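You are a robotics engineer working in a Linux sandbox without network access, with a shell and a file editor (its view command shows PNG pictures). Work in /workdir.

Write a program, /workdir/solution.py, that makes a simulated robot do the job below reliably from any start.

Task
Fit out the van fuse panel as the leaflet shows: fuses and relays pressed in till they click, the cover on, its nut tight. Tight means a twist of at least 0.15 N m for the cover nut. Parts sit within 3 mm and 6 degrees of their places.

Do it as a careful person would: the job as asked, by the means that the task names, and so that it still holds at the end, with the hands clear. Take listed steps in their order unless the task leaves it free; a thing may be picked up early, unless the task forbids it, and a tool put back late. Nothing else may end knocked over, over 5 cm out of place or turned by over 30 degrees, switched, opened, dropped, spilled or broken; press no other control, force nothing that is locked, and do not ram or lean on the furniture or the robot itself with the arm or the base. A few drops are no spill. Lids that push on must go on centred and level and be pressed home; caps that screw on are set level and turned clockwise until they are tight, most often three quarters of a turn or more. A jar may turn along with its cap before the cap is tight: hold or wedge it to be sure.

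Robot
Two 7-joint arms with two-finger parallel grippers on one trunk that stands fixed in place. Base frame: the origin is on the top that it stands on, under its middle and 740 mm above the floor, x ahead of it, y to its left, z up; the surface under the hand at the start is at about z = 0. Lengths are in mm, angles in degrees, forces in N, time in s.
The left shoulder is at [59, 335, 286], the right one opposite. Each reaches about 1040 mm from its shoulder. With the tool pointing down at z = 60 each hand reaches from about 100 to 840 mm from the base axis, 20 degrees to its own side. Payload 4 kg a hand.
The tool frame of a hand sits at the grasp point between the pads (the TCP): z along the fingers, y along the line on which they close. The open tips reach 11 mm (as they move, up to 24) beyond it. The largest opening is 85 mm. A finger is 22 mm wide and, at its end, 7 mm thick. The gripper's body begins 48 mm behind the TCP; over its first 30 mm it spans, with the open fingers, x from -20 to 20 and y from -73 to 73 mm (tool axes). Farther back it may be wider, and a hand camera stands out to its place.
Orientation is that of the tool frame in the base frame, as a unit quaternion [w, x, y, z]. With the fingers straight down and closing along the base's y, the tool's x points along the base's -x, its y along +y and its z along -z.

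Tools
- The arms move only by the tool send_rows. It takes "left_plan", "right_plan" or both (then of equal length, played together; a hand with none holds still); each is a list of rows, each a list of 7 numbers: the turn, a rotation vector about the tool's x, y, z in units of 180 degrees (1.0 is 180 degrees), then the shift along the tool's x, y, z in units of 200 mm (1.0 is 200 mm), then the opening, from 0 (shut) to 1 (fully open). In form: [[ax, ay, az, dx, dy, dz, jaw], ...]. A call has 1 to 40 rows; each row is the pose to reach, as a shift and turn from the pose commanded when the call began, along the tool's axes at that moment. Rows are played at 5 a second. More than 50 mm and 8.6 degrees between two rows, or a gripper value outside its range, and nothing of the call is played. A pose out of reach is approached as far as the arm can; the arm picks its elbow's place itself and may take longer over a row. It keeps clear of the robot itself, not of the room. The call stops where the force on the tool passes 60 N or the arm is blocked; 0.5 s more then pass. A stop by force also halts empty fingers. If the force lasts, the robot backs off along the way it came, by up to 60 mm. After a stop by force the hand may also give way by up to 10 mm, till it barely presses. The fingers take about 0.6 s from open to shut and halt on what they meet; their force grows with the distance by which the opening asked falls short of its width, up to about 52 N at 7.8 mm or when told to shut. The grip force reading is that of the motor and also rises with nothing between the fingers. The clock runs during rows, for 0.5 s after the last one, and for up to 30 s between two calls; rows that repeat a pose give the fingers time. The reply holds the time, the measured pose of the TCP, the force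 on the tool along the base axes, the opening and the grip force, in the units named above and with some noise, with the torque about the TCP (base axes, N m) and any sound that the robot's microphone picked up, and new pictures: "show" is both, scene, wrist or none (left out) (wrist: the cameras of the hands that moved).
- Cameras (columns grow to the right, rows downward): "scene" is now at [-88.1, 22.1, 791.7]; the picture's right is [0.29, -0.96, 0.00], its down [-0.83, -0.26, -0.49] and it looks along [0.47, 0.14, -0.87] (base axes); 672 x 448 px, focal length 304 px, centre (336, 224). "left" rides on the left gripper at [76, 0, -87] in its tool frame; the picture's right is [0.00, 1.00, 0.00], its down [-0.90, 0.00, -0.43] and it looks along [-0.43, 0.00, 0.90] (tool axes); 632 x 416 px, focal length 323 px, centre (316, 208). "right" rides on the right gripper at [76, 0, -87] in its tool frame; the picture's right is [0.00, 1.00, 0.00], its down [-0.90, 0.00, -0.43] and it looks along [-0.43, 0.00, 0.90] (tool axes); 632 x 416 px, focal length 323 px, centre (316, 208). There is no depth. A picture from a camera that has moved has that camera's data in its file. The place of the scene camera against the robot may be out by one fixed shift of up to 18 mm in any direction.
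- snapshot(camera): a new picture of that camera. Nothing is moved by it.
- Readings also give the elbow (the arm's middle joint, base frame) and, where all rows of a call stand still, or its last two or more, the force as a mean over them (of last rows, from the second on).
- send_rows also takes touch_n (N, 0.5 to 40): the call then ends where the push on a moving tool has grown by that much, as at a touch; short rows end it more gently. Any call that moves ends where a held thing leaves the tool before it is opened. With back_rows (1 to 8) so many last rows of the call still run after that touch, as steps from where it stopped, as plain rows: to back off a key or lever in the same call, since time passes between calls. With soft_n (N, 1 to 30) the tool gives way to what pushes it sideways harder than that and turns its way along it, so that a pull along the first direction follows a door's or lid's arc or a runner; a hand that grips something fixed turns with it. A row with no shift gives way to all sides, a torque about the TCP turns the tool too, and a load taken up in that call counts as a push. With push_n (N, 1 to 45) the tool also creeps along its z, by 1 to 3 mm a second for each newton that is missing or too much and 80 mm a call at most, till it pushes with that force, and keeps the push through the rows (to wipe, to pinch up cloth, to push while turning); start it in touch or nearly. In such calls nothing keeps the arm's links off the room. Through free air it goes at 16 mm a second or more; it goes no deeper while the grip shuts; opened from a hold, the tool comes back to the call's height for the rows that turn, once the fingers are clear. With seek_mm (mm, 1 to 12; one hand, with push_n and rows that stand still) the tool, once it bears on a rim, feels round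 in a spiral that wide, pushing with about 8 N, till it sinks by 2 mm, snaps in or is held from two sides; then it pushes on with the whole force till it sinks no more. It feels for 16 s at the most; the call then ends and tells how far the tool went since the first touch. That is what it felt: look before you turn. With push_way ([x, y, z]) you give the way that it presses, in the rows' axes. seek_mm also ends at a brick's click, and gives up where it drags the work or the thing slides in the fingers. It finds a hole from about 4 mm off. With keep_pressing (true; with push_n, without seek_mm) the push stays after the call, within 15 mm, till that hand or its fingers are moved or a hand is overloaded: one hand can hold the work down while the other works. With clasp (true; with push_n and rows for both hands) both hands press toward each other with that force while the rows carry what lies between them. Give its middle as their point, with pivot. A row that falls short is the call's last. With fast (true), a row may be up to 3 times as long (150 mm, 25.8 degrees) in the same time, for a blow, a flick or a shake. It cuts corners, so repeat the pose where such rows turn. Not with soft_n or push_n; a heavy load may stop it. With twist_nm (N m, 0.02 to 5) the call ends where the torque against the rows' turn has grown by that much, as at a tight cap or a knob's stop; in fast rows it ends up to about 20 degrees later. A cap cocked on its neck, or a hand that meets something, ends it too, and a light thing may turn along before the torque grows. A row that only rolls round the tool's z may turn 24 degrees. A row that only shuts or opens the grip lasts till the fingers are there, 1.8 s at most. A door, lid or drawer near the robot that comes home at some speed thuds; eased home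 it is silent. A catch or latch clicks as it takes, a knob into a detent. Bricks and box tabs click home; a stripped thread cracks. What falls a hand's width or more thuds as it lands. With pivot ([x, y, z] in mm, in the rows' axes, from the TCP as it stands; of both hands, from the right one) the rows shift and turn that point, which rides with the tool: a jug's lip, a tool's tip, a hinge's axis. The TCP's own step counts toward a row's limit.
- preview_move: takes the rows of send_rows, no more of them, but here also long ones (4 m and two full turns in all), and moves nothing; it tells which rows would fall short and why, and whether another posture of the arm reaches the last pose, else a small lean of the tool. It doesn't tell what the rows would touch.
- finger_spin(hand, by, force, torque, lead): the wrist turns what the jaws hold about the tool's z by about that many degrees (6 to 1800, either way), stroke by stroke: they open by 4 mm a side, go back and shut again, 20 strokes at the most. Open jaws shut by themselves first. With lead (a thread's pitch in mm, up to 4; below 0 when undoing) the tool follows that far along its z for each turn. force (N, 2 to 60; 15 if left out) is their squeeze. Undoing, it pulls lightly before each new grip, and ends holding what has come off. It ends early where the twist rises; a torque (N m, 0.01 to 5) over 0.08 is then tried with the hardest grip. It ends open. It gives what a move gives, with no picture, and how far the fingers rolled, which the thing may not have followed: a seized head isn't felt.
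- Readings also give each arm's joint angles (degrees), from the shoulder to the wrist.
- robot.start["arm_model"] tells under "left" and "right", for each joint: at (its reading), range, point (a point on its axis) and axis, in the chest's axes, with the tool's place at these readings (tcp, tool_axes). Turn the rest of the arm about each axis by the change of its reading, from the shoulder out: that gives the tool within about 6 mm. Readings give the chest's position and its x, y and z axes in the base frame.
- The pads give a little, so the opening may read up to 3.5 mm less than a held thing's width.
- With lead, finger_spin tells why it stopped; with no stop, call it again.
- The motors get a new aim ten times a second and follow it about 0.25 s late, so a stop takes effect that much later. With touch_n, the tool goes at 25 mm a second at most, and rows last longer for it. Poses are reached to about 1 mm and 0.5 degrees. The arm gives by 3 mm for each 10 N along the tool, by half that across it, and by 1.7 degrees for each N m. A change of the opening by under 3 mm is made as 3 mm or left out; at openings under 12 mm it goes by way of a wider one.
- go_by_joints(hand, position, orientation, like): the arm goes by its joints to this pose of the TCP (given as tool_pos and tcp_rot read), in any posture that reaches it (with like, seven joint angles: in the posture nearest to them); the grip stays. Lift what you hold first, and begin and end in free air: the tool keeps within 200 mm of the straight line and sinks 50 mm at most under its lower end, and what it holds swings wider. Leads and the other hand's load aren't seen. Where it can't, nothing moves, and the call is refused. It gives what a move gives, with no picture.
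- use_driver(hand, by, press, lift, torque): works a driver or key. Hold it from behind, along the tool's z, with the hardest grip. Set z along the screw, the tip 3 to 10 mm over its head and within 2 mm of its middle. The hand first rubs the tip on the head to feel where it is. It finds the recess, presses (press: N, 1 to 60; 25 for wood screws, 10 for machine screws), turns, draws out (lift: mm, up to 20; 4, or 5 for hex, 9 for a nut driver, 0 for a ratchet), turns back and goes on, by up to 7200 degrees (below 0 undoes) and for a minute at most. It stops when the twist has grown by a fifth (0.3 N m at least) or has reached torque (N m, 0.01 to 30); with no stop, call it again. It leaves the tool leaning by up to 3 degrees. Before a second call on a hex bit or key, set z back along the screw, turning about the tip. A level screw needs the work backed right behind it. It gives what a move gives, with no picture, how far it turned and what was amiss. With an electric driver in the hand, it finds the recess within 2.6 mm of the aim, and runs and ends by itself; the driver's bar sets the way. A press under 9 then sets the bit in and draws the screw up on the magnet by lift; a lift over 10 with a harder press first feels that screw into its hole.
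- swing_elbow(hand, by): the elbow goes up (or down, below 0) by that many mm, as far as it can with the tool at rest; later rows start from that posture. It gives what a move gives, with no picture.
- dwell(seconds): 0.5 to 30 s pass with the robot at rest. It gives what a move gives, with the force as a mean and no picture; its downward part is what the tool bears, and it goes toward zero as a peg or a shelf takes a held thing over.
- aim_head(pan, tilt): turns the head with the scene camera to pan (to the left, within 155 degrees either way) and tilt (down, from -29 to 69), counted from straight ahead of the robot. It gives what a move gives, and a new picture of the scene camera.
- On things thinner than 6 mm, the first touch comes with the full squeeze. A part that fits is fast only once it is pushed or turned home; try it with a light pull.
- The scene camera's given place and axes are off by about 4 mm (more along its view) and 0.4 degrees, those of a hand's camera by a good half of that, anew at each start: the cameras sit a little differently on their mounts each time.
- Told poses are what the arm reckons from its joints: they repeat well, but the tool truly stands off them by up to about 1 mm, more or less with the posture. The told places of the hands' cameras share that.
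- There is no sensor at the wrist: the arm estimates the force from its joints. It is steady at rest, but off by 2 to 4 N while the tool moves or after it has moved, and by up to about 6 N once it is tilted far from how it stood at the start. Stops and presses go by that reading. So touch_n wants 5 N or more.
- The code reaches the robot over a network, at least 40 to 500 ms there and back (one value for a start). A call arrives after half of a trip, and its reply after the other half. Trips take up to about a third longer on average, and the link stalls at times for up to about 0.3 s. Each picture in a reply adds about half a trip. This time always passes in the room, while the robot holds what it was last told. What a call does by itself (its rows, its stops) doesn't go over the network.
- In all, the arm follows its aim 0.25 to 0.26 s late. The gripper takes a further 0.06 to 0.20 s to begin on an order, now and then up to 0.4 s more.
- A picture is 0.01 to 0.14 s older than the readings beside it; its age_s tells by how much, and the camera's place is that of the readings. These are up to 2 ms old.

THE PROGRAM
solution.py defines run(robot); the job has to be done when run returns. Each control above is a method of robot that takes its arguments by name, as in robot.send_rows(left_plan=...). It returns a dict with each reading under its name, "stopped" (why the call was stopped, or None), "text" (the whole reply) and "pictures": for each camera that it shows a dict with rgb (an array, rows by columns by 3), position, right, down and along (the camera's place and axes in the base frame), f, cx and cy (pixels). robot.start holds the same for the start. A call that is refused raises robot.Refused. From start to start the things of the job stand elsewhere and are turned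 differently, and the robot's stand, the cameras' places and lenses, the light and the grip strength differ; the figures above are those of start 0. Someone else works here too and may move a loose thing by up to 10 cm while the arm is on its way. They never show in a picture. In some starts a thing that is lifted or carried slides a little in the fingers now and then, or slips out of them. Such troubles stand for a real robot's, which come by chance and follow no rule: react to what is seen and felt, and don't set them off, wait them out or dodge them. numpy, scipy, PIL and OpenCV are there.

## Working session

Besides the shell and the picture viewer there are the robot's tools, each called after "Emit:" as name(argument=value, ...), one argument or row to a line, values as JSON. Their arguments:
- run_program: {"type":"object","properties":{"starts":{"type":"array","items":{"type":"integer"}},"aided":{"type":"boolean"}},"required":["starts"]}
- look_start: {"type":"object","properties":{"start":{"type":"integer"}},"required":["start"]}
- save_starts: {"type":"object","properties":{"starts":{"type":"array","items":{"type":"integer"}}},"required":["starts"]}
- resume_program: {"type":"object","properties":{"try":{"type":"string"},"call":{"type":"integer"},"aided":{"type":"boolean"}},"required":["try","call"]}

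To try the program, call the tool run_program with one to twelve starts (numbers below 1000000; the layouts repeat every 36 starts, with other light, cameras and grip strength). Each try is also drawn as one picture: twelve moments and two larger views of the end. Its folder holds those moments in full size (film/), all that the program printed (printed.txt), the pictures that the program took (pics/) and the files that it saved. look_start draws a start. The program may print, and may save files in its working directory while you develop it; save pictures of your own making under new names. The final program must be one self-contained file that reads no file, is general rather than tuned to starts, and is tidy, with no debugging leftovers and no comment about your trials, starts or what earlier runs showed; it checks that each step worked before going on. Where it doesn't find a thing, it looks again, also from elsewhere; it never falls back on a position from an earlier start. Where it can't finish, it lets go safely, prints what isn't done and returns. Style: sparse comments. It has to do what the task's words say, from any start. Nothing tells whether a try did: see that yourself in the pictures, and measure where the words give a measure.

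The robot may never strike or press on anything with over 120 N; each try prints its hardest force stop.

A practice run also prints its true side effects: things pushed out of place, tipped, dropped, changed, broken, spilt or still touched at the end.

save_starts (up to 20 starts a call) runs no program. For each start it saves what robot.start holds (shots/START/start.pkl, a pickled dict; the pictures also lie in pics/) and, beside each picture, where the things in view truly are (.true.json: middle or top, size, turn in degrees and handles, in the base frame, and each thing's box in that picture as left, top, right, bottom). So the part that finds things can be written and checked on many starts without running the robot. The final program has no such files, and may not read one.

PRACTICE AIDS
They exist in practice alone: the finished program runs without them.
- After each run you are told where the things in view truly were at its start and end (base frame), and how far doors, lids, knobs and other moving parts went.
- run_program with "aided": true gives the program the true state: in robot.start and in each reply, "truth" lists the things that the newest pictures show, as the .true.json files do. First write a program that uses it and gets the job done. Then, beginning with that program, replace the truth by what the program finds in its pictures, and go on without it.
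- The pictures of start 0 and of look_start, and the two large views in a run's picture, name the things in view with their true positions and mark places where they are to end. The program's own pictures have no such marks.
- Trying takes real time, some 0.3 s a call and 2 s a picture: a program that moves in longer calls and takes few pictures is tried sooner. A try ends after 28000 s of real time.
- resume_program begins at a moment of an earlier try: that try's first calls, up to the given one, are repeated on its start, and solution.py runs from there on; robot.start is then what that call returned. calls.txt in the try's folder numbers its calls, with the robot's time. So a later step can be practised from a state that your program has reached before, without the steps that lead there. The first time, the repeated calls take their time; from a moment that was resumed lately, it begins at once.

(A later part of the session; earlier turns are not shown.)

Emit:
run_program(
  starts=[3,18,8],
  aided=true,
)

```text
start 3: the program ran to its end; ended at 1896 s after 741 calls; force stops 0; side effects: none; picture: runs/056_start3/film.png
truly, at the start (base frame, mm): fuse cover middle [336.0, -214.0, 18.0], turned 110.0 degrees; green fuse middle [293.0, 184.0, 5.0], turned -173.0 degrees; yellow fuse middle [69.0, -61.0, 5.0], turned 3.0 degrees; orange fuse middle [407.0, 178.0, 5.0], turned 135.0 degrees; red fuse middle [326.0, 27.0, 5.0], turned 119.0 degrees; blue fuse middle [392.0, 24.0, 5.0], turned -134.0 degrees; plug-in relay middle [221.0, -321.0, 14.0], turned -167.0 degrees; cover nut middle [227.0, 182.0, 7.0], turned -46.0 degrees; leaflet middle [581.0, -92.0, 133.0], turned -97.0 degrees; brown fuse middle [160.0, 300.0, 20.0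], turned -90.0 degrees; relay holder middle [160.0, -310.0, 8.0], turned -90.0 degrees; fuse holder middle [160.0, 300.0, 8.0], turned -90.0 degrees
truly, at the end (base frame, mm): fuse cover middle [195.0, -51.0, 44.0], turned 90.0 degrees; yellow fuse middle [195.0, -26.0, 35.0], turned -90.0 degrees; green fuse middle [195.0, -2.0, 34.0], turned -90.0 degrees; yellow fuse middle [196.0, 22.0, 34.0], turned -90.0 degrees; orange fuse middle [195.0, -74.0, 34.0], turned -90.0 degrees; red fuse middle [195.0, -98.0, 34.0], turned 90.0 degrees; blue fuse middle [195.0, -122.0, 34.0], turned 90.0 degrees; plug-in relay middle [195.0, -162.0, 37.0], turned 90.0 degrees; plug-in relay middle [196.0, 62.0, 37.0], turned -90.0 degrees; cover nut middle [195.0, -50.0, 69.0], turned -63.0 degrees; relay holder middle [160.0, -310.0, 8.0], turned -90.0 degrees; leaflet middle [581.0, -92.0, 133.0], turned -97.0 degrees; brown fuse middle [160.0, 300.0, 20.0], turned -90.0 degrees; fuse holder middle [160.0, 300.0, 8.0], turned -90.0 degrees
10 retries; The panel is fitted out.

start 18: the program ran to its end; ended at 1514 s after 586 calls; force stops 0; side effects: none; picture: runs/056_start18/film.png
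truly, at the start (base frame, mm): fuse cover middle [430.0, -356.0, 18.0], turned 68.0 degrees; yellow fuse middle [414.0, -53.0, 5.0], turned -10.0 degrees; green fuse middle [307.0, 167.0, 5.0], turned -118.0 degrees; yellow fuse middle [116.0, 235.0, 5.0], turned 83.0 degrees; orange fuse middle [323.0, 260.0, 5.0], turned -1.0 degrees; red fuse middle [123.0, 166.0, 5.0], turned 124.0 degrees; blue fuse middle [292.0, 47.0, 5.0], turned -146.0 degrees; plug-in relay middle [125.0, -144.0, 14.0], turned -63.0 degrees; plug-in relay middle [285.0, -439.0, 14.0], turned -45.0 degrees; cover nut middle [27.0, 224.0, 7.0], turned 80.0 degrees; leaflet middle [631.0, -158.0, 133.0], turned -90.0 degrees; brown fuse middle [210.0, 150.0, 20.0], turned -90.0 degrees
truly, at the end (base frame, mm): fuse cover middle [245.0, -200.0, 44.0], turned -90.0 degrees; yellow fuse middle [246.0, -128.0, 34.0], turned 90.0 degrees; green fuse middle [245.0, -152.0, 34.0], turned -90.0 degrees; yellow fuse middle [245.0, -176.0, 34.0], turned 90.0 degrees; orange fuse middle [245.0, -224.0, 34.0], turned 90.0 degrees; red fuse middle [245.0, -248.0, 34.0], turned 90.0 degrees; blue fuse middle [245.0, -272.0, 34.0], turned -90.0 degrees; plug-in relay middle [245.0, -88.0, 38.0], turned 90.0 degrees; plug-in relay middle [246.0, -312.0, 37.0], turned 90.0 degrees; cover nut middle [245.0, -200.0, 69.0], turned -21.0 degrees; leaflet middle [631.0, -158.0, 133.0], turned -90.0 degrees; relay holder middle [210.0, -460.0, 8.0], turned -90.0 degrees; brown fuse middle [210.0, 150.0, 20.0], turned -90.0 degrees
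10 retries; The panel is fitted out.

start 8: the program ran to its end; ended at 1748 s after 696 calls; force stops 0; side effects: none; picture: runs/056_start8/film.png
truly, at the start (base frame, mm): fuse cover middle [292.0, -193.0, 18.0], turned -88.0 degrees; yellow fuse middle [331.0, 172.0, 5.0], turned -174.0 degrees; green fuse middle [309.0, 30.0, 5.0], turned -85.0 degrees; yellow fuse middle [57.0, -175.0, 5.0], turned -32.0 degrees; orange fuse middle [290.0, 113.0, 5.0], turned 151.0 degrees; red fuse middle [38.0, 101.0, 5.0], turned -86.0 degrees; blue fuse middle [100.0, -105.0, 5.0], turned 158.0 degrees; plug-in relay middle [82.0, -517.0, 14.0], turned 132.0 degrees; plug-in relay middle [371.0, -400.0, 14.0], turned -9.0 degrees; cover nut middle [374.0, 5.0, 7.0], turned -62.0 degrees; leaflet middle [538.0, -26.0, 133.0], turned -85.0 degrees; relay holder middle [160.0, -410.0, 8.0], turned -90.0 degrees
truly, at the end (base frame, mm): fuse cover middle [195.0, -150.0, 44.0], turned -90.0 degrees; yellow fuse middle [195.0, -78.0, 34.0], turned 90.0 degrees; green fuse middle [195.0, -102.0, 34.0], turned -90.0 degrees; yellow fuse middle [195.0, -126.0, 34.0], turned 90.0 degrees; orange fuse middle [195.0, -174.0, 34.0], turned -90.0 degrees; red fuse middle [195.0, -198.0, 34.0], turned 90.0 degrees; blue fuse middle [195.0, -222.0, 34.0], turned -90.0 degrees; plug-in relay middle [195.0, -262.0, 37.0], turned -90.0 degrees; plug-in relay middle [195.0, -38.0, 37.0], turned 90.0 degrees; cover nut middle [195.0, -150.0, 69.0], turned -124.0 degrees; relay holder middle [160.0, -410.0, 8.0], turned -90.0 degrees; brown fuse middle [160.0, 200.0, 20.0], turned -90.0 degrees; fuse holder middle [160.0, 200.0, 8.0], turned -90.0 degrees
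9 retries; The panel is fitted out.
```

```bash
cd /workdir; cat dev/src/[1-8]*.py > solution.py; for s in 3 18 8; do echo "=== $s"; grep -E "FORCED|tool z|trying again|grasp|STUDY|PUT_DOWN|FIT|LOSE|SCAN|BUMP|PRESS" runs/056_start$s/log.txt | cut -c1-210; done
```

```text
=== 3
[21 67s] STUDY cover [ 343.29 -214.16    0.  ]
[23 90s] === FIT yellow fuse -72
[30 104s] grasp yellow fuse left cost 113 tilt 15 open 48 sharp 1.64 fit 0.92 up [1. 0. 0.] [ 62.15 -62.03   4.45] d [-0.51 -0.69  0.  ] yaw -0.2
[47 146s] FORCED put down; grip [ 0.    0.   25.53] [[-1.0, 0.0, 0.0], [0.0, 1.0, 0.0], [0.0, 0.0, -1.0]]
[47 146s] PUT_DOWN right
[58 173s]    tool z [ 0.67 -0.38 -0.64]
forced; trying again
[60 178s] grasp yellow fuse right cost 38 tilt 0 open 43 sharp 1.52 fit 0.87 up [1. 0. 0.] [399.94 -80.57   4.45] d [-11.71   6.31   0.  ] yaw 179.3
[83 229s] === FIT green fuse -48
[86 238s] grasp green fuse right cost 27 tilt 0 open 48 sharp 1.61 fit 0.87 up [1. 0. 0.] [299.02 185.75   4.45] d [-0.29  0.98  0.  ] yaw -0.3
[99 268s] FORCED put down; grip [ 0.    0.   25.53] [[-1.0, 0.0, 0.0], [0.0, 1.0, 0.0], [0.0, 0.0, -1.0]]
[99 268s] PUT_DOWN left
[112 300s]    tool z [-0.   -0.77 -0.64]
forced; trying again
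[119 320s] grasp green fuse right cost 33 tilt 0 open 48 sharp 1.61 fit 0.89 up [1. 0. 0.] [401.58 -74.57   4.45] d [ 1.36 13.73  0.  ] yaw -177.4
[144 370s] === FIT yellow fuse -24
[144 370s] STUDY yellow fuse [241.89 -81.28  20.  ]
[151 391s] STUDY yellow fuse [ 240.37 -166.19   20.  ]
[157 410s] STUDY yellow fuse [ 135.29 -193.88   20.  ]
[167 430s] SCAN
[177 463s] STUDY yellow fuse [240.09 -31.2   20.  ]
[186 487s] STUDY yellow fuse [ 235.41 -117.     20.  ]
[202 517s] STUDY yellow fuse [ 183.5  -206.31   20.  ]
[208 534s] STUDY yellow fuse [231.62  22.57  20.  ]
[215 549s] STUDY yellow fuse [-107.41 -128.21   20.  ]
[220 561s] SCAN
[229 585s] STUDY yellow fuse [149.93 109.93  20.  ]
[238 609s] STUDY yellow fuse [203.55 117.24  20.  ]
[252 646s] STUDY yellow fuse [103.92  82.75  20.  ]
[264 671s] grasp yellow fuse left cost 86 tilt 45 open 43 sharp 1.61 fit 0.86 up [1. 0. 0.] [ 83.55 426.28   4.45] d [ 0.42 -0.64  0.  ] yaw 0.7
[282 710s] FORCED put down; grip [ 0.    0.   26.18] [[0.0, 1.0, -0.0], [1.0, 0.0, 0.0], [0.0, -0.0, -1.0]]
[282 710s] PUT_DOWN right
[288 722s]    tool z [-0.    0.77 -0.64]
forced; trying again
[293 734s] grasp yellow fuse left cost 31 tilt 0 open 48 sharp 1.65 fit 0.98 up [1. 0. 0.] [398.3  -80.65   4.45] d [-0.93 -0.31  0.  ] yaw -1.8
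[318 787s] === FIT orange fuse 24
[320 791s] grasp orange fuse left cost 30 tilt 0 open 48 sharp 1.66 fit 0.87 up [1. 0. 0.] [411.2  172.98   4.45] d [-0.29 -0.53  0.  ] yaw -0.9
[334 822s] FORCED put down; grip [ 0.    0.   25.53] [[-1.0, 0.0, 0.0], [0.0, 1.0, 0.0], [0.0, 0.0, -1.0]]
[334 822s] PUT_DOWN right
[341 840s]    tool z [ 0.    0.77 -0.64]
forced; trying again
[348 858s] grasp orange fuse left cost 42 tilt 0 open 48 sharp 1.65 fit 0.92 up [1. 0. 0.] [359.84 144.35   4.45] d [  0.17 -12.99   0.  ] yaw 177.3
[373 910s] === FIT red fuse 48
[377 920s] grasp red fuse right cost 29 tilt 0 open 48 sharp 1.61 fit 0.79 up [1. 0. 0.] [329.23  21.82   4.45] d [0.16 0.37 0.  ] yaw 0.8
[392 950s] FORCED put down; grip [ 0.    0.   25.53] [[1.0, 0.0, -0.0], [0.0, -1.0, -0.0], [-0.0, 0.0, -1.0]]
[392 950s] PUT_DOWN left
[398 962s]    tool z [ 0.   -0.76 -0.64]
forced; trying again
[403 974s] grasp red fuse right cost 31 tilt 0 open 48 sharp 1.61 fit 0.86 up [1. 0. 0.] [420.16 139.12   4.45] d [-0.4   0.78  0.  ] yaw 1.7
[431 1033s] === FIT blue fuse 72
[435 1042s] grasp blue fuse right cost 30 tilt 0 open 48 sharp 1.61 fit 0.81 up [1. 0. 0.] [396.31  28.56   4.45] d [-0.1  -0.01  0.  ] yaw -0.8
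[449 1072s] FORCED put down; grip [ 0.    0.   25.53] [[1.0, 0.0, -0.0], [0.0, -1.0, -0.0], [-0.0, 0.0, -1.0]]
[449 1072s] PUT_DOWN left
[455 1084s]    tool z [-0.   -0.77 -0.64]
forced; trying again
[461 1103s] grasp blue fuse right cost 31 tilt 0 open 48 sharp 1.61 fit 0.81 up [1. 0. 0.] [342.     2.1    4.45] d [0.43 0.91 0.  ] yaw -3.2
[488 1159s] === FIT relay -112
[493 1173s] grasp relay left cost 42 tilt 0 open 42 sharp 1.65 fit 0.96 up [1. 0. 0.] [ 226.09 -319.65   14.  ] d [-0.27  0.11  0.  ] yaw -0.4
[508 1212s] FORCED put down; grip [ 0.    0.   25.46] [[0.0, 1.0, -0.0], [1.0, 0.0, 0.0], [0.0, -0.0, -1.0]]
[508 1212s] PUT_DOWN right
[514 1223s]    tool z [-0.    0.77 -0.64]
forced; trying again
[518 1232s] grasp relay left cost 35 tilt 0 open 42 sharp 1.59 fit 1.00 up [1. 0. 0.] [400.08 -75.47  14.  ] d [ 0.08 -0.97  0.  ] yaw 0.2
[544 1293s] PRESS
the relay doesn't click; trying again
[560 1331s] STUDY relay [195.95  62.38  42.52]
[568 1348s] grasp relay right cost 1 tilt 0 open 42 sharp 1.81 fit 0.94 up [0. 0. 1.] [196.18  62.17  47.43] d [0.18 0.17 1.93] yaw 0.1
[584 1382s] === FIT relay 112
[587 1388s] grasp relay right cost 95 tilt 30 open 50 sharp 1.22 fit 0.87 up [1. 0. 0.] [ 139.36 -400.     14.  ] d [-0.19 -0.77  0.  ] yaw -0.2
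[601 1424s] FORCED put down; grip [ 0.    0.   25.46] [[1.0, 0.0, -0.0], [0.0, -1.0, -0.0], [-0.0, 0.0, -1.0]]
[601 1424s] PUT_DOWN left
[607 1437s]    tool z [ 0.   -0.77 -0.64]
forced; trying again
[612 1452s] grasp relay right cost 29 tilt 0 open 42 sharp 1.61 fit 0.99 up [1. 0. 0.] [403.04 -44.93  14.  ] d [ 0.14 -0.43  0.  ] yaw 0.6
[638 1511s] === FIT cover 0
[640 1516s] grasp cover left cost 0 tilt 0 open 70 sharp 0.55 fit 0.88 up [0. 0. 1.] [ 354.99 -259.62    0.  ] d [-1.01  0.38  0.  ] yaw -0.3
[652 1543s] === FIT nut 0
[657 1558s] grasp nut right cost 1 tilt 0 open 38 sharp 1.62 fit 0.86 up [0. 0. 1.] [226.65 182.47   7.  ] d [-0.35  0.47  0.  ] yaw -85.1
[661 1568s] FORCED put down; grip [-0.47  0.   18.  ] [[-0.0, 1.0, -0.0], [1.0, 0.0, -0.0], [-0.0, -0.0, -1.0]]
[661 1568s] PUT_DOWN right
[667 1580s]    tool z [-0.01  0.   -1.  ]
forced; trying again
[669 1586s] STUDY nut [358.96 160.5    7.  ]
[677 1606s] grasp nut right cost 1 tilt 0 open 38 sharp 1.72 fit 0.81 up [0. 0. 1.] [359.25 160.48   7.  ] d [0.25 0.48 0.  ] yaw -2.0
=== 18
[24 64s] STUDY cover [ 425.62 -380.34    0.  ]
[26 90s] === FIT yellow fuse -72
[28 94s] grasp yellow fuse right cost 28 tilt 0 open 43 sharp 1.54 fit 0.90 up [1. 0. 0.] [407.67 -52.76   4.45] d [-0.08 -0.86  0.  ] yaw 0.6
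[40 120s] FORCED put down; grip [ 0.    0.   26.18] [[0.0, -1.0, 0.0], [-1.0, -0.0, -0.0], [0.0, 0.0, -1.0]]
[40 120s] PUT_DOWN left
[46 131s]    tool z [ 0.   -0.76 -0.65]
forced; trying again
[51 142s] grasp yellow fuse right cost 27 tilt 0 open 43 sharp 1.55 fit 0.92 up [1. 0. 0.] [441.44 125.53   4.45] d [0.67 0.19 0.  ] yaw -1.6
[76 201s] === FIT green fuse -48
[81 212s] grasp green fuse right cost 30 tilt 0 open 48 sharp 1.55 fit 0.90 up [1. 0. 0.] [310.74 172.55   4.45] d [ 0.76 -0.05  0.  ] yaw -0.1
[93 240s] FORCED put down; grip [ 0.    0.   25.53] [[-1.0, 0.0, 0.0], [0.0, 1.0, 0.0], [0.0, 0.0, -1.0]]
[93 240s] PUT_DOWN left
[102 264s]    tool z [-0.    0.77 -0.64]
forced; trying again
[111 284s] grasp green fuse right cost 28 tilt 0 open 48 sharp 1.55 fit 0.90 up [1. 0. 0.] [383.17 139.02   4.45] d [  2.27 -13.23   0.  ] yaw 177.8
[135 336s] === FIT yellow fuse -24
[141 352s] grasp yellow fuse right cost 61 tilt 15 open 43 sharp 1.53 fit 0.91 up [1. 0. 0.] [115.51 228.84   4.45] d [0.28 0.14 0.  ] yaw -0.2
[153 381s] FORCED put down; grip [ 0.    0.   26.18] [[0.0, 1.0, -0.0], [1.0, 0.0, 0.0], [0.0, -0.0, -1.0]]
[153 381s] PUT_DOWN left
[159 394s]    tool z [-0.   -0.76 -0.64]
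forced; trying again
[164 406s] grasp yellow fuse right cost 30 tilt 0 open 48 sharp 1.55 fit 0.87 up [1. 0. 0.] [438.81 123.39   4.45] d [-0.3   0.04  0.  ] yaw 1.5
something fell from the left hand; trying again
[172 420s] LOSE right [439.87 109.73 149.87] panel frame [-309.91  194.74  150.08]
[177 426s] grasp yellow fuse right cost 30 tilt 0 open 48 sharp 1.55 fit 0.94 up [1. 0. 0.] [473.8   33.79   4.45] d [ -5.98 -11.92   0.  ] yaw 180.0
[202 484s] === FIT orange fuse 24
[207 501s] grasp orange fuse right cost 30 tilt 0 open 48 sharp 1.55 fit 0.95 up [1. 0. 0.] [316.14 259.85   4.45] d [-0.51 -0.26  0.  ] yaw 0.0
[219 530s] FORCED put down; grip [ 0.    0.   25.53] [[-1.0, 0.0, 0.0], [0.0, 1.0, 0.0], [0.0, 0.0, -1.0]]
[219 530s] PUT_DOWN left
something fell from the left hand; trying again
[222 539s] LOSE left [417.23 155.44  79.19] panel frame [-355.59  172.18   79.36]
[228 549s] grasp orange fuse right cost 31 tilt 0 open 48 sharp 1.55 fit 0.85 up [1. 0. 0.] [334.09 230.68   4.45] d [-0.19  0.43  0.  ] yaw 1.6
[255 612s] PRESS
[262 628s] === FIT red fuse 48
[268 644s] grasp red fuse right cost 31 tilt 0 open 48 sharp 1.55 fit 0.86 up [1. 0. 0.] [126.59 160.62   4.45] d [ 0.04 -0.11  0.  ] yaw 0.1
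[281 672s] FORCED put down; grip [ 0.    0.   25.53] [[-1.0, 0.0, 0.0], [0.0, 1.0, 0.0], [0.0, 0.0, -1.0]]
[281 672s] PUT_DOWN left
[288 693s]    tool z [-0.38 -0.66 -0.64]
forced; trying again
[293 704s] grasp red fuse right cost 30 tilt 0 open 48 sharp 1.55 fit 0.88 up [1. 0. 0.] [398.94 203.41   4.45] d [ 0.11 -0.62  0.  ] yaw 2.6
[322 772s] === FIT blue fuse 72
[326 782s] grasp blue fuse right cost 28 tilt 0 open 48 sharp 1.55 fit 0.94 up [1. 0. 0.] [296.75  50.93   4.45] d [-0.52  0.38  0.  ] yaw 0.5
[338 806s] FORCED put down; grip [ 0.    0.   25.53] [[-1.0, 0.0, 0.0], [0.0, 1.0, 0.0], [0.0, 0.0, -1.0]]
[338 806s] PUT_DOWN left
[345 826s]    tool z [-0.38 -0.66 -0.64]
forced; trying again
[350 838s] grasp blue fuse right cost 31 tilt 0 open 48 sharp 1.55 fit 0.89 up [1. 0. 0.] [340.94 122.71   4.45] d [ 5.32 11.59  0.  ] yaw 178.2
[376 897s] === FIT relay -112
[378 902s] grasp relay left cost 34 tilt 0 open 42 sharp 1.59 fit 0.97 up [1. 0. 0.] [ 122.21 -138.91   14.  ] d [-0.3   0.19  0.  ] yaw -0.5
[390 931s] FORCED put down; grip [ 0.    0.   25.46] [[0.0, 1.0, -0.0], [1.0, 0.0, 0.0], [0.0, -0.0, -1.0]]
[390 931s] PUT_DOWN right
[399 954s]    tool z [ 0.66 -0.38 -0.65]
forced; trying again
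[401 958s] grasp relay right cost 34 tilt 0 open 42 sharp 1.41 fit 0.95 up [1. 0. 0.] [ 427.8  -115.52   14.  ] d [-0.22 -0.84  0.  ] yaw 0.4
[426 1014s] === FIT relay 112
[429 1022s] grasp relay right cost 49 tilt 30 open 50 sharp 1.50 fit 0.94 up [1. 0. 0.] [ 280.96 -435.96   14.  ] d [-0.15 -0.85  0.  ] yaw 0.7
[434 1033s] LOSE right [ 298.46 -417.76   61.3 ] panel frame [217.65  53.63  61.41]
[439 1039s] grasp relay right cost 42 tilt 15 open 42 sharp 1.53 fit 0.96 up [1. 0. 0.] [ 278.8  -426.75   14.  ] d [-0.7 -0.9  0. ] yaw 5.9
[451 1066s] FORCED put down; grip [ 0.    0.   25.46] [[0.0, 1.0, -0.0], [1.0, 0.0, 0.0], [0.0, -0.0, -1.0]]
[451 1066s] PUT_DOWN left
[457 1081s]    tool z [-0.   -0.77 -0.64]
forced; trying again
[464 1100s] grasp relay right cost 30 tilt 0 open 50 sharp 1.55 fit 0.96 up [1. 0. 0.] [439.51 -23.79  14.  ] d [ 0.56 -0.19  0.  ] yaw -2.9
[490 1157s] === FIT cover 0
[492 1160s] STUDY cover [ 405.66 -440.24    0.  ]
[499 1176s] grasp cover right cost 11 tilt 15 open 70 sharp 0.71 fit 0.82 up [0. 0. 1.] [ 429.73 -355.58    0.  ] d [-0.27  0.42  0.  ] yaw 0.4
[512 1206s] === FIT nut 0
[514 1210s] grasp nut right cost 22 tilt 30 open 39 sharp 1.55 fit 0.76 up [0. 0. 1.] [ 27.59 224.42   7.  ] d [0.59 0.42 0.  ] yaw 88.8
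[518 1220s] FORCED put down; grip [ 3.6   0.   21.47] [[0.8, 0.4, -0.5], [0.5, -0.9, 0.0], [-0.4, -0.3, -0.9]]
[518 1220s] PUT_DOWN right
[525 1233s]    tool z [ 0.25  0.43 -0.87]
forced; trying again
[528 1243s] grasp nut left cost 0 tilt 0 open 39 sharp 1.60 fit 0.70 up [0. 0. 1.] [339.96 120.3    7.  ] d [-0.04  0.3   0.  ] yaw -61.7
=== 8
[17 40s] STUDY cover [ 297.44 -186.2     0.  ]
[19 62s] === FIT yellow fuse -72
[23 71s] grasp yellow fuse left cost 34 tilt 0 open 48 sharp 1.61 fit 0.94 up [1. 0. 0.] [  51.66 -171.4     4.45] d [0.05 0.24 0.  ] yaw -0.9
[38 102s] FORCED put down; grip [ 0.    0.   25.53] [[-1.0, 0.0, 0.0], [0.0, 1.0, 0.0], [0.0, 0.0, -1.0]]
[38 102s] PUT_DOWN right
[48 128s]    tool z [ 0.   -0.77 -0.64]
forced; trying again
[50 132s] grasp yellow fuse right cost 35 tilt 0 open 48 sharp 1.61 fit 0.83 up [1. 0. 0.] [336.87 171.99   4.45] d [-0.44 -0.68  0.  ] yaw 0.3
[77 191s] === FIT green fuse -48
[81 201s] grasp green fuse right cost 27 tilt 0 open 48 sharp 1.62 fit 0.82 up [1. 0. 0.] [308.21  36.07   4.45] d [-0.23 -0.25  0.  ] yaw -0.0
[97 234s] FORCED put down; grip [ 0.    0.   25.53] [[-1.0, 0.0, 0.0], [0.0, 1.0, 0.0], [0.0, 0.0, -1.0]]
[97 234s] PUT_DOWN left
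[108 258s]    tool z [ 0.39  0.67 -0.64]
forced; trying again
[116 278s] grasp green fuse right cost 34 tilt 0 open 48 sharp 1.62 fit 0.83 up [1. 0. 0.] [336.34 196.56   4.45] d [ -7.4  -10.58   0.  ] yaw 179.6
[143 336s] === FIT yellow fuse -24
[148 348s] grasp yellow fuse right cost 28 tilt 0 open 48 sharp 1.62 fit 0.83 up [1. 0. 0.] [380.15 -77.24   4.45] d [ 0.26 13.11  0.  ] yaw 179.3
[162 381s] FORCED put down; grip [ 0.    0.   25.53] [[-1.0, 0.0, 0.0], [0.0, 1.0, 0.0], [0.0, 0.0, -1.0]]
[162 381s] PUT_DOWN left
[172 406s]    tool z [ 0.38  0.66 -0.64]
forced; trying again
[184 433s] grasp yellow fuse right cost 37 tilt 0 open 48 sharp 1.62 fit 0.80 up [1. 0. 0.] [339.78 199.19   4.45] d [-0.67 -0.55  0.  ] yaw -0.6
[213 494s] === FIT orange fuse 24
[219 510s] STUDY orange fuse [295.25 109.6    4.45]
[223 515s] grasp orange fuse right cost 28 tilt 0 open 48 sharp 1.70 fit 0.69 up [1. 0. 0.] [295.64 110.17   4.45] d [0.08 0.24 0.  ] yaw 1.4
[242 557s] FORCED put down; grip [ 0.    0.   25.53] [[-1.0, 0.0, 0.0], [0.0, 1.0, 0.0], [0.0, 0.0, -1.0]]
[242 557s] PUT_DOWN left
[251 581s]    tool z [-0.    0.76 -0.64]
forced; trying again
[259 598s] grasp orange fuse right cost 38 tilt 0 open 48 sharp 1.62 fit 0.75 up [1. 0. 0.] [337.33 156.96   4.45] d [ -2.89 -12.27   0.  ] yaw 178.3
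[292 670s] === FIT red fuse 48
[299 690s] grasp red fuse right cost 51 tilt 15 open 43 sharp 1.59 fit 0.79 up [1. 0. 0.] [ 37.33 107.17   4.45] d [-0.23 -0.16  0.  ] yaw 0.5
[314 718s] FORCED put down; grip [ 0.    0.   26.18] [[0.0, 1.0, -0.0], [1.0, 0.0, 0.0], [0.0, -0.0, -1.0]]
[314 718s] PUT_DOWN left
[324 740s]    tool z [ 0.38  0.66 -0.64]
forced; trying again
[333 765s] grasp red fuse right cost 29 tilt 0 open 48 sharp 1.61 fit 0.79 up [1. 0. 0.] [317.29  97.59   4.45] d [-0.16 -0.15  0.  ] yaw 0.1
[364 838s] === FIT blue fuse 72
[366 844s] STUDY blue fuse [ 106.19 -107.13    4.45]
[374 862s] grasp blue fuse left cost 99 tilt 0 open 43 sharp 1.69 fit 0.96 up [-1. -0.  0.] [ 106.25 -107.21    4.45] d [0.36 0.17 0.  ] yaw 0.1
[387 889s] FORCED put down; grip [ 2.76  0.   26.84] [[0.0, -1.0, -0.3], [-1.0, 0.0, -0.0], [0.0, 0.3, -1.0]]
[387 889s] PUT_DOWN right
[396 915s]    tool z [ 0.74 -0.2  -0.64]
forced; trying again
[403 930s] grasp blue fuse right cost 37 tilt 0 open 48 sharp 1.62 fit 0.72 up [1. 0. 0.] [315.65  98.99   4.45] d [-9.43  6.54  0.  ] yaw -129.2
[432 994s] === FIT relay -112
[434 998s] grasp relay right cost 31 tilt 0 open 50 sharp 1.63 fit 0.85 up [1. 0. 0.] [ 365.98 -398.2    14.  ] d [0.41 0.94 0.  ] yaw 0.0
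[448 1027s] FORCED put down; grip [ 0.    0.   25.46] [[1.0, 0.0, -0.0], [0.0, -1.0, -0.0], [-0.0, 0.0, -1.0]]
[448 1027s] PUT_DOWN left
[459 1051s]    tool z [ 0.38  0.66 -0.64]
forced; trying again
[463 1062s] grasp relay right cost 33 tilt 0 open 42 sharp 1.57 fit 0.83 up [1. 0. 0.] [335.07  87.49  14.  ] d [-0.78  0.55  0.  ] yaw -0.8
[493 1137s] === FIT relay 112
[493 1137s] STUDY relay [ 238.91 -166.1    20.  ]
[499 1156s] STUDY relay [ 137.25 -204.66   25.  ]
[513 1181s] STUDY relay [228.48 -50.16  25.  ]
[524 1209s] SCAN
[530 1224s] STUDY relay [ 214.98 -153.73   25.  ]
[540 1254s] grasp relay right cost 72 tilt 30 open 50 sharp 1.58 fit 0.87 up [1. 0. 0.] [  86.06 -521.34   14.  ] d [ 0.38 -0.26  0.  ] yaw -0.2
[554 1286s] FORCED put down; grip [ 0.    0.   25.46] [[1.0, 0.0, -0.0], [0.0, -1.0, -0.0], [-0.0, 0.0, -1.0]]
[554 1286s] PUT_DOWN left
[567 1316s]    tool z [ 0.38  0.66 -0.64]
forced; trying again
[575 1334s] grasp relay right cost 29 tilt 0 open 42 sharp 1.62 fit 0.84 up [1. 0. 0.] [335.52 108.54  14.  ] d [-0.53  0.96  0.  ] yaw -0.2
[606 1417s] === FIT cover 0
[608 1423s] grasp cover left cost 0 tilt 0 open 70 sharp 0.50 fit 0.85 up [0. 0. 1.] [ 291.76 -192.77    0.  ] d [-0.24  0.23  0.  ] yaw -0.0
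[621 1447s] === FIT nut 0
[623 1450s] grasp nut left cost 1 tilt 0 open 38 sharp 1.62 fit 0.80 up [0. 0. 1.] [373.54   5.03   7.  ] d [-0.46  0.03  0.  ] yaw -70.4
[627 1460s] FORCED put down; grip [ 0.11  0.   17.9 ] [[-1.0, -0.0, 0.0], [-0.0, 1.0, -0.0], [-0.0, -0.0, -1.0]]
[627 1460s] PUT_DOWN left
[633 1471s]    tool z [ 0. -0. -1.]
forced; trying again
[635 1477s] grasp nut left cost 2 tilt 0 open 39 sharp 1.61 fit 0.76 up [0. 0. 1.] [338.7   60.29   7.  ] d [-0.3   0.29  0.  ] yaw -20.2
```

```bash
cd /workdir; awk '/^\[518 /,/^\[584 /' runs/056_start3/log.txt | cut -c1-260; awk '/^\[228 /,/^\[262 /' runs/056_start18/log.txt | cut -c1-260
```

```text
[518 1232s] grasp relay left cost 35 tilt 0 open 42 sharp 1.59 fit 1.00 up [1. 0. 0.] [400.08 -75.47  14.  ] d [ 0.08 -0.97  0.  ] yaw 0.2
[522 1242s]    width 28.1
[522 1242s] hand_over left
[530 1257s]    width 28.1
[530 1257s] insert right
[530 1257s] park left
[534 1268s] panel_in [-0.58  0.61 -0.  ] -0.1
[537 1274s]    . send_rows right {'touch_n': 7} p [195.9  62.4  77.6] F [2.1 1.7 0.7] w 28.1 | stopped in row 8 (right hand): touch
[538 1277s]    . send_rows right {'push_n': 21} p [196.3  62.3  75.2] F [-0.2 -3.3 21. ] w 28.1 | 
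[539 1279s]    . send_rows right {'push_n': 33} p [196.1  62.3  74.1] F [-0.7 -5.8 33.1] w 28.1 | 
[540 1284s]    . send_rows right {'push_n': 38} p [196.4  62.1  73. ] F [-1.2 -7.  37.8] w 28.1 | 
[541 1288s]    . send_rows right {'push_n': 38} p [196.2  61.7  72.7] F [-1.6 -3.4 37.3] w 28.1 | 
[542 1290s]    . send_rows right {'push_n': 3} p [196.1  62.   72.7] F [1.6 1.3 3.3] w 28.1 | 
[544 1293s] PRESS
[546 1297s]    . send_rows right {'touch_n': 8} p [195.2  62.8  82.4] F [1.4 1.9 2.4] w 0.0 | stopped in row 9 (right hand): touch
[547 1300s]    . send_rows right {'push_n': 45} p [195.1  62.8  82.2] F [-4.5 -8.9 43.8] w 0.0 | 
[548 1304s]    . send_rows right {'push_n': 45} p [194.8  62.8  82. ] F [-3.6 -7.7 45.2] w 0.0 | 
[549 1306s]    . send_rows right {'push_n': 3} p [196.   63.   82.3] F [1.8 0.2 3. ] w 0.0 | 
[552 1312s]    . send_rows right {'touch_n': 8} p [196.3  62.4  82.2] F [0.9 1.3 3.5] w 0.0 | stopped in row 9 (right hand): touch
[553 1314s]    . send_rows right {'push_n': 45} p [196.2  62.4  81.9] F [-3.6 -9.6 44.7] w 0.0 | 
[554 1318s]    . send_rows right {'push_n': 45} p [196.1  62.1  81.8] F [-1.9 -7.  45.3] w 0.0 | 
[556 1322s]    . send_rows right {'push_n': 3} p [196.2  62.3  82.1] F [1.5 1.2 2.4] w 0.0 | 
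the relay doesn't click; trying again
[560 1331s] STUDY relay [195.95  62.38  42.52]
[560 1331s] look_at [195.95  62.38  36.  ]
[562 1333s] look_at [195.95  62.38  36.  ]
[564 1340s] look_at [195.95  62.38  36.  ]
[566 1344s]        relay [196.18  62.17  47.43] up [0. 0. 1.] sharp 1.81 fit 0.94 studied True d [0.18 0.17 1.93] yaw 0.1
[566 1344s]        relay [ 140.39 -399.28   14.  ] up [1. 0. 0.] sharp 1.04 fit 0.96 studied False d [ -55.61 -461.28  -31.5 ] yaw -90.0
[568 1348s] grasp relay right cost 1 tilt 0 open 42 sharp 1.81 fit 0.94 up [0. 0. 1.] [196.18  62.17  47.43] d [0.18 0.17 1.93] yaw 0.1
[572 1358s]    width 28.1
[572 1358s] insert right
[574 1359s] panel_in [-0.57 -0.08 -0.  ] 0.03
[577 1366s]    . send_rows right {'touch_n': 7} p [194.9  62.3  71.1] F [2.  1.7 0.4] w 28.1 | stopped in row 8 (right hand): touch
[578 1368s]    . send_rows right {'push_n': 21} p [195.3  62.2  68.5] F [ 0.  -2.6 19.8] w 28.1 | 
[579 1371s]    . send_rows right {'push_n': 33} p [195.3  62.4  67.2] F [-1.5 -5.8 32.6] w 28.1 | 
[580 1375s]    . send_rows right {'push_n': 38} p [195.6  62.   63.1] F [ 0.3 -5.3 33.7] w 28.1 | heard: snap
[581 1377s]    . send_rows right {'push_n': 3} p [195.6  62.1  63.1] F [ 3.6 -1.3  1.6] w 28.1 | 
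[584 1382s]    done
[228 549s] grasp orange fuse right cost 31 tilt 0 open 48 sharp 1.55 fit 0.85 up [1. 0. 0.] [334.09 230.68   4.45] d [-0.19  0.43  0.  ] yaw 1.6
[232 558s]    width 33.5
[232 558s] hand_over right
[240 577s]    width 28.8
[240 577s] insert left
[240 577s] park right
[247 592s] gauge left SLID [ 1.99 -0.    1.34] [ 0.  4. -0.] w 28.8 | true shift [ 1.76 -0.26  1.53] down [-0.  0.  1.]
[247 592s] panel_in [ 0.33 -0.16 -0.  ] 0.0
[250 600s]    . send_rows left {'touch_n': 7} p [ 245.  -224.    73.9] F [ 0.1 -1.8 -2.1] w 28.8 | stopped in row 11 (left hand): touch
[251 602s]    . send_rows left {'push_n': 33} p [ 245.1 -225.4   69.5] F [-3.5 11.1 32.2] w 28.8 | 
[252 606s]    . send_rows left {'push_n': 33} p [ 245.4 -224.9   69.1] F [-2.6  8.8 33.2] w 28.8 | 
[253 608s]    . send_rows left {'push_n': 3} p [ 245.4 -225.    69.1] F [-1.7 -0.4  2.7] w 28.8 | 
[255 612s] PRESS
[257 616s]    . send_rows left {'touch_n': 8} p [ 245.  -223.4   77.9] F [-1.7 -0.3  0.3] w 0.0 | stopped in row 11 (left hand): touch
[258 618s]    . send_rows left {'push_n': 45} p [ 244.7 -224.4   77.2] F [-6.3 16.3 44.9] w 0.0 | 
[259 623s]    . send_rows left {'push_n': 45} p [ 245.1 -224.8   74.7] F [-2.8  9.3 45.4] w 0.0 | heard: snap
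[260 625s]    . send_rows left {'push_n': 3} p [ 245.3 -224.6   75.2] F [-1.2  0.1  2.6] w 0.0 | 
[262 628s]    done
```

```bash
cd /workdir/dev; cat src/10_base.py; sed -n '140,$p' src/40_room.py
```

```text
"""Fits out the van fuse panel: six fuses, two relays, the cover and its nut.

The things are found by matching simple models of them to the pictures. One hand picks a part up and, if it can't set
it in from that grip, passes it to the other. Lengths are in mm, angles in degrees, forces in N.
"""
import collections
import contextlib
import functools
import itertools
import re

import cv2
import numpy as np
from scipy import ndimage
from scipy.spatial.distance import cdist
from scipy.spatial.transform import Rotation

X, Y, Z = np.eye(3)
HANDS = ("left", "right")


def turn(axis, degrees):
    return Rotation.from_rotvec(unit(axis) * np.radians(degrees)).as_matrix()


def unit(v):
    v = np.asarray(v, float)
    return v / np.maximum(np.linalg.norm(v, axis=-1, keepdims=True), 1e-12)


def norm(v):
    return np.linalg.norm(v, axis=-1)


class Pose:
    """A rigid frame. `a * b` chains two frames, `a(points)` maps points out of a."""

    def __init__(self, p=(0, 0, 0), R=np.eye(3)):
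        self.p, self.R = np.array(p, float), np.array(R, float)

    def __mul__(self, other):
        return Pose(self(other.p), self.R @ other.R)

    def __call__(self, points):
        return np.asarray(points, float) @ self.R.T + self.p

    @property
    def inv(self):
        return Pose(-self.R.T @ self.p, self.R.T)

    @property
    def rotvec(self):
        return Rotation.from_matrix(self.R).as_rotvec()

    def shifted(self, by):
        return Pose(self.p + by, self.R)

    def back(self, by):
        return self.shifted(-by * self.R[:, 2])

    def nudged(self, step):
        """Shift by step[:3] and turn by step[3:] about the frame's own origin, in outer axes."""
        return Pose(self.p + step[:3], Rotation.from_rotvec(step[3:]).as_matrix() @ self.R)

    def apart(self, other):
        return norm(self.p - other.p), np.degrees(norm((self.inv * other).rotvec))


def frame(p, z, y):
    z = unit(z)
    x = unit(np.cross(y, z))
    return Pose(p, np.column_stack([x, np.cross(z, x), z]))


def flat(x, y, yaw, z=0.0):
    return Pose((x, y, z), turn(Z, yaw))


def grid(*axes):
    return np.stack(np.meshgrid(*axes, indexing="ij"), -1).reshape(-1, len(axes))


class Chain:
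    """Kinematics of one arm, for many postures at once."""

    def __init__(self, start, hand):
        model = start["arm_model"][hand]
        chest = Pose(start["chest position"], np.transpose(start["chest axes"]))
        self.limits = np.array(model["range"], float)
        self.points, self.axes = chest(model["point"]), unit(np.array(model["axis"]) @ chest.R.T)
        tool = chest * Pose(model["tcp"], Rotation.from_matrix(np.transpose(model["tool_axes"])).as_matrix())
        R, t = self.links(-np.array([model["at"]]))
        self.home = Pose(t[0, 6], R[0, 6]) * tool
        self.points = np.einsum("kij,kj->ki", R[0], self.points) + t[0]
        self.axes = np.einsum("kij,kj->ki", R[0], self.axes)

    def links(self, Q):
        K = np.cross(np.eye(3), self.axes[:, None])
        a = np.radians(Q)[..., None, None]
        R = np.eye(3) + np.sin(a) * K + (1 - np.cos(a)) * (K @ K)
        t = self.points - np.einsum("nkij,kj->nki", R, self.points)
        for k in range(1, 7):
            t[:, k] = np.einsum("nij,nj->ni", R[:, k - 1], t[:, k]) + t[:, k - 1]
            R[:, k] = R[:, k - 1] @ R[:, k]
        return R, t

    def tools(self, Q):
        R, t = self.links(Q)
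        return R[:, 6] @ self.home.p + t[:, 6], R[:, 6] @ self.home.R

    def tool(self, q):
        p, R = self.tools(np.array([q], float))
        return Pose(p[0], R[0])

    def settle(self, Q, p, rot, steps=5):
        """The nearest postures that put the tool at p, rot, and which of them get there within the limits."""
        Q = np.array(Q, float)
        for step in range(steps + 1):
            R, t = self.links(Q)
            tcp = R[:, 6] @ self.home.p + t[:, 6]
            off = rot @ (R[:, 6] @ self.home.R).transpose(0, 2, 1)
            error = np.hstack([p - tcp, 200 * Rotation.from_matrix(off).as_rotvec()])
            if step == steps:
                break
            axes = np.einsum("nkij,kj->nki", R, self.axes)
            arms = tcp[:, None] - np.einsum("nkij,kj->nki", R, self.points) - t
            J = np.concatenate([np.cross(axes, arms), 200 * axes], 2)
            move = np.degrees(J @ np.linalg.solve(J.transpose(0, 2, 1) @ J + 20 * np.eye(6), error[..., None]))[..., 0]
            Q += move * np.minimum(1, 25 / np.maximum(np.abs(move).max(1, keepdims=True), 1e-9))
        return Q, (norm(error) < 0.5) & (self.slack(Q) > 0)

    def slack(self, Q):
        return np.minimum(Q - self.limits[:, 0], self.limits[:, 1] - Q).min(-1) - 3

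    def postures(self, poses, swivels=np.arange(-88, 89, 22)):
        """Joint angles that reach the poses, and the index of the pose that each one reaches."""
        p, rot = np.array([a.p for a in poses]), np.array([a.R for a in poses])
        shoulder, elbow, wrist = self.points[[1, 3, 5]]
        upper, fore = elbow[2] - shoulder[2], wrist[2] - elbow[2]
        reach = p - (self.home.p[2] - wrist[2]) * rot[:, :, 2] - shoulder
        near = np.flatnonzero((norm(reach) > 235) & (norm(reach) < upper + fore - 8))
        if not len(near):
            return np.zeros((0, 7)), near
        index, swivel, flip, twist = grid(near, swivels, (1, -1), (1, -1)).T
        way, span = unit(reach[index]), norm(reach[index])[:, None]
        side = unit(np.cross(Z, way))
        swivel = np.radians(swivel)[:, None]
        out = np.cos(swivel) * np.cross(way, side) + np.sin(swivel) * side
        along = (upper ** 2 - fore ** 2 + span ** 2) / (2 * span)
        up = unit(along * way + np.sqrt(upper ** 2 - along ** 2) * out)
        on = unit(span * way - upper * up)
        hinge = unit(np.cross(up, on))
        first = np.stack([np.cross(hinge, up), hinge, up], -1)
        second = np.stack([np.cross(hinge, on), hinge, on], -1)
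        last = second.transpose(0, 2, 1) @ rot[index] @ self.home.R.T

        def euler(M, sign):
            return [np.arctan2(sign * M[:, 1, 2], sign * M[:, 0, 2]), sign * np.arccos(np.clip(M[:, 2, 2], -1, 1)),
                    np.arctan2(sign * M[:, 2, 1], -sign * M[:, 2, 0])]

        Q = np.degrees(np.column_stack(euler(first, flip) + [np.arccos((up * on).sum(1))] + euler(last, twist)))
        Q *= np.sign(self.axes.sum(1))
        keep = self.slack(Q) > -4
        if not keep.any():
            return Q[keep], index[keep]
        Q, good = self.settle(Q[keep], p[index[keep]], rot[index[keep]], 3)
        return Q[good], index[keep][good]
def elbow_rise(balls):
    """How far the elbow stands above the line from the shoulder to the wrist."""
    shoulder, elbow, wrist = (balls[:, k, :3] for k in (SHOULDER, ELBOW, WRIST))
    way = unit(wrist - shoulder)
    return ((elbow - shoulder) * unit(Z - way * way[:, 2:])).sum(1)


def span(model, grip):
    return np.ptp(grip(model.corners)[:, 1])


def placed(balls, pose):
    return np.column_stack([pose(balls[:, :3]), balls[:, 3]])


def find_path(arm, goal, gaps, rng, tries=300):
    """Joint waypoints to the goal along which none of the gaps(Q) is below zero, or below what it is at the ends."""
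    chain, start, trail = arm.chain, arm.q, arm.trail[-8:]
    ends = np.array([start, goal])
    end_gaps = gaps(ends)

    def free(a, b):
        Q = np.linspace(a, b, int(np.abs(a - b)[:4].sum() / 2 + np.abs(a - b)[4:].sum() / 6) + 2)
        eased = end_gaps - 1 + 0.5 * np.abs(Q[:, None] - ends).max(2, keepdims=True)
        return Q, (gaps(Q) >= np.minimum(0, eased.min(1))).all(1)

    def grow(tree, parents, target):
        nearest = int(norm((np.array(tree) - target) * (1, 1, 1, 1, 0.5, 0.5, 0.2)).argmin())
        Q, good = free(tree[nearest], target)
        count = len(Q) if good.all() else int(good.argmin()) - 2
        if count < 3 and not good.all():
            return None
        tree.append(Q[count - 1])
        parents.append(nearest)
        return good.all()

    def branch(tree, parents):
        index, nodes = len(tree) - 1, []
        while index is not None:
            nodes.append(tree[index])
            index = parents[index]
        return nodes

    if free(start, goal)[1].all():
        return [start, goal]
    sides, path = [([start], [None]), ([goal], [None])], None
    for k in range(tries):
        one, other = sides[k % 2], sides[1 - k % 2]
        target = start + rng.random() * (goal - start) + rng.normal(size=7) * (12 + 70 * k / tries)
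        target = np.clip(target, chain.limits[:, 0] + 5, chain.limits[:, 1] - 5)
        if trail and k > 20 and one is sides[0]:
            target = trail.pop()
        if grow(*one, target) is not None and grow(*other, one[0][-1]):
            path = branch(*sides[0])[::-1] + branch(*sides[1])[1:]
            break
    for _ in range(40 if path else 0):
        (i, s), (j, t) = [divmod(v, 1) for v in np.sort(rng.random(2)) * (len(path) - 1)]
        i, j = int(i), int(j)
        a, b = path[i] + s * (path[i + 1] - path[i]), path[j] + t * (path[j + 1] - path[j])
        if j > i and free(a, b)[1].all():
            path = path[:i + 1] + [a, b] + path[j + 1:]
    kept = [0]
    while path and kept[-1] < len(path) - 1:
        i = kept[-1]
        kept.append(next((j for j in range(len(path) - 1, i + 1, -1) if free(path[i], path[j])[1].all()), i + 1))
    return path and [path[i] for i in kept]
```

```bash
cd /workdir/dev; cat src/50_drive.py
```

```text
class Driver:
    """The robot's calls, with a record of where the arms are, what stands round them and what was heard."""

    def __init__(self, robot):
        self.robot, self.rng = robot, np.random.default_rng(0)
        self.arms = [Arm(robot.start, name) for name in HANDS]
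        self.free, self.head = self.arms, Lens()
        self.things, self.walls, self.back, self.snapped = [], [], None, False
        self.clock, self.deadline = 0.0, np.inf

    def tries(self, most):
        return itertools.takewhile(lambda _: self.clock < self.deadline, range(most))

    def other(self, arm):
        return self.arms[1 - self.arms.index(arm)]

    def room(self, without=None):
        skipped = [without] + [arm.held for arm in self.arms]
        blocks = [block for thing in self.things if thing not in skipped for block in thing.blocks()]
        feet = [arm.foot for arm in self.arms]
        blocks += [(Pose(ball[:3]), np.zeros(3), ball[3])
                   for arm in self.arms if arm not in self.free for ball in arm.balls(arm.q)[0]]
        return Room(TRUNK + feet + self.walls + blocks, self.back, [foot[0].p[:2] for foot in feet])

    def call(self, control, **arguments):
        try:
            reply = getattr(self.robot, control)(**arguments)
        except self.robot.Refused as refusal:
            raise Failed(f"{control} was refused: {refusal}") from None
        if "left_tool_pos" in reply:
            for arm in self.arms:
                arm.read(reply)
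        self.clock = reply.get("clock", self.clock)
        self.snapped |= bool(re.search("heard:.*(snap|click)", reply["text"]))
        return reply

    def view(self, picture, arm=None):
        view, grow = View(picture, arm.lens if arm else self.head), 2 if arm else 12
        view.arm = arm
        posts = TRUNK[:2] + TRUNK[3:] + [a.foot for a in self.arms]
        view.screens = [(pose, [Box(-half, half)], radius) for pose, half, radius in posts]
        view.screens += [(a.pose, hand_boxes(a.width), grow) for a in self.arms if a is not arm]
        view.balls = np.vstack([a.balls(a.q)[0, :ARM_END if a is arm else WRIST_END] for a in self.arms])
        view.balls[:, 3] += grow
        if arm:
            view.tool = Pose(arm.pose.p, view.told.R @ MOUNT.R.T)
            view.told = view.tool * MOUNT
            view.screens.append((view.tool, hand_boxes(arm.width)[:10], 1))
        view.mask()
        return view

    def look(self, arm=None):
        camera = arm.name if arm else "scene"
        return self.view(self.call("snapshot", camera=camera)["pictures"][camera], arm)

    def look_round(self, pan):
        return self.view(self.call("aim_head", pan=pan, tilt=60)["pictures"]["scene"])

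    def move(self, arm, *poses, jaw=None, step=25, hold=1, **options):
        """Go straight through the poses; the jaw takes its new opening from the first row on."""
        if jaw is not None:
            arm.jaw = float(np.clip(jaw, 0, FULL_OPEN))
        origin, way = arm.aim, []
        poses = [origin, *(poses or [origin])]
        step = max(step, sum(a.apart(b)[0] for a, b in itertools.pairwise(poses)) / 25)
        for a, b in itertools.pairwise(poses):
            far, angle = a.apart(b)
            change = np.r_[b.p - a.p, Pose(R=b.R @ a.R.T).rotvec]
            count = int(max(1, np.ceil(far / step), np.ceil(angle / 6)))
            way += [a.nudged(change * k / count) for k in range(1, count + 1)]
        local = [origin.inv * pose for pose in way + way[-1:] * hold]
        rows = [[*(pose.rotvec / np.pi).tolist(), *(pose.p / 200).tolist(), arm.jaw / FULL_OPEN] for pose in local]
        reply = self.call("send_rows", **{arm.name + "_plan": rows}, **options)
        far, angle = arm.pose.apart(way[-1])
        if reply["stopped"]:
            arm.aim = arm.pose
        elif "push_n" in options:
            arm.aim = arm.pose.back(GIVE * arm.force @ arm.pose.R[:, 2])
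        else:
            arm.aim = arm.pose if (far > 1.8 or angle > 2) and norm(arm.force) < 6 else way[-1]
        return reply

    def push(self, arm, newtons, *poses, **options):
        """Press straight down."""
        self.move(arm, *poses, push_n=newtons, push_way=(-Z @ arm.aim.R).tolist(), **options)

    def swing(self, arm, q, target=None):
        """Go by the joints to a posture, in legs that keep near the straight line; tells whether the way was free."""
        legs = [q]
        while legs:
            leg = legs[-1]
            p = arm.chain.tools(np.linspace(arm.q, leg, 15))[0]
            line = p[-1] - p[0]
            stray = norm(p - p[0] - np.clip((p - p[0]) @ line / max(line @ line, 1), 0, 1)[:, None] * line).max()
            pose = target if target is not None and len(legs) == 1 else arm.chain.tool(leg)
            x, y, z, w = Rotation.from_matrix(pose.R).as_quat().tolist()
            try:
                if stray > 120 or p[:, 2].min() < min(p[0, 2], p[-1, 2]) - 25:
                    raise Failed("the way is crooked")
                reply = self.call("go_by_joints", hand=arm.name, position=pose.p.tolist(), orientation=[w, x, y, z],
                                  like=leg.tolist())
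            except Failed:
                if np.abs(leg - arm.q).max() < 10:
                    raise
                legs.append((arm.q + leg) / 2)
                continue
            arm.aim = arm.pose if reply["stopped"] or arm.pose.apart(pose)[0] > 5 else pose
            if "left the tool" in (reply["stopped"] or ""):
                raise Failed(f"something fell from the {arm.name} hand")
            if arm.aim is not pose or "leant" in reply["text"]:
                return False
            if norm(np.diff(arm.balls([arm.q, legs.pop()]), axis=0)).max() > 50:
                raise Failed(f"the {arm.name} arm took another posture")
        return True

    def route(self, arm, q, margin=20, dip=None):
        """Waypoints to a posture; with `dip` they may go that much deeper than their ends into the back strip."""
        room, load, other = self.room(), arm.load(), self.other(arm)
        other = other.balls(other.q, load=other.load())[0]
        depth = 0 if dip is None else dip - room.leeway(arm.balls([arm.q, q], load=load)).min(initial=0)

        def gaps(Q):
            balls = arm.balls(Q, load=load)
            gap = np.minimum(room.clearance(balls), ball_gap(balls[:, FIXED_END:], other)) - margin
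            bump = norm(balls[:, None, :WRIST_END, :3] - arm.bumps).min((1, 2), initial=1e3) - BUMP
            upright = norm(balls[:, WRIST, :2] - arm.foot[0].p[:2]) - 100  # a wrist over the shoulder is singular
            manner = np.column_stack([upright, ease(Q), elbow_rise(balls) + 20]) + 3 * (dip or 0)
            return np.column_stack([gap, bump, manner, room.leeway(balls).min(1) + depth * bent(Q)])

        return find_path(arm, q, gaps, self.rng)

    def follow(self, arm, path, target=None):
        """Go along the waypoints, step by step where something may hang in the way; after a bump, back off."""
        room, stops = self.room(), [arm.q]
        for a, b in itertools.pairwise(path):
            Q = np.linspace(a, b, int(3 * np.abs(a - b).sum()) + 2)
            balls = arm.balls(Q)
            steps = np.cumsum((norm(np.diff(balls, axis=0)) * (room.leeway(balls[1:]) < 0)).max(1)) // 9
            stops += [*Q[1:-1][np.diff(steps) > 0], b]
        arm.trail += path[:-1]
        for k in range(1, len(stops)):
            if not self.swing(arm, stops[k], target if k == len(stops) - 1 else None):
                before, aimed, touching = arm.balls([stops[k - 1], stops[k], arm.q])[:, :WRIST_END]
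                ahead = unit(-arm.force if norm(arm.force) > 6 else (aimed - before)[:, :3])
                suspect = (room.leeway(touching) < 0) & (norm(aimed - before) > 2)
                arm.bumps = np.r_[arm.bumps, [np.where(suspect[:, None], touching[:, :3] + BUMP * ahead, np.inf)]]
                for q in stops[:k][:-5:-1]:
                    self.swing(arm, q)
                raise Failed(f"something is in the {arm.name} arm's way")
```

```bash
cd /workdir; cat dev/src/[1-8]*.py > solution.py; grep -nE '^.{121,}$' solution.py; python3 -m py_compile solution.py; rm -rf __pycache__; cp solution.py dev/final_v5.py; wc -l solution.py; df -h /workdir | tail -1
```

```text
2197 solution.py
/dev/vda        252G  5.6G   76G   7% /
```

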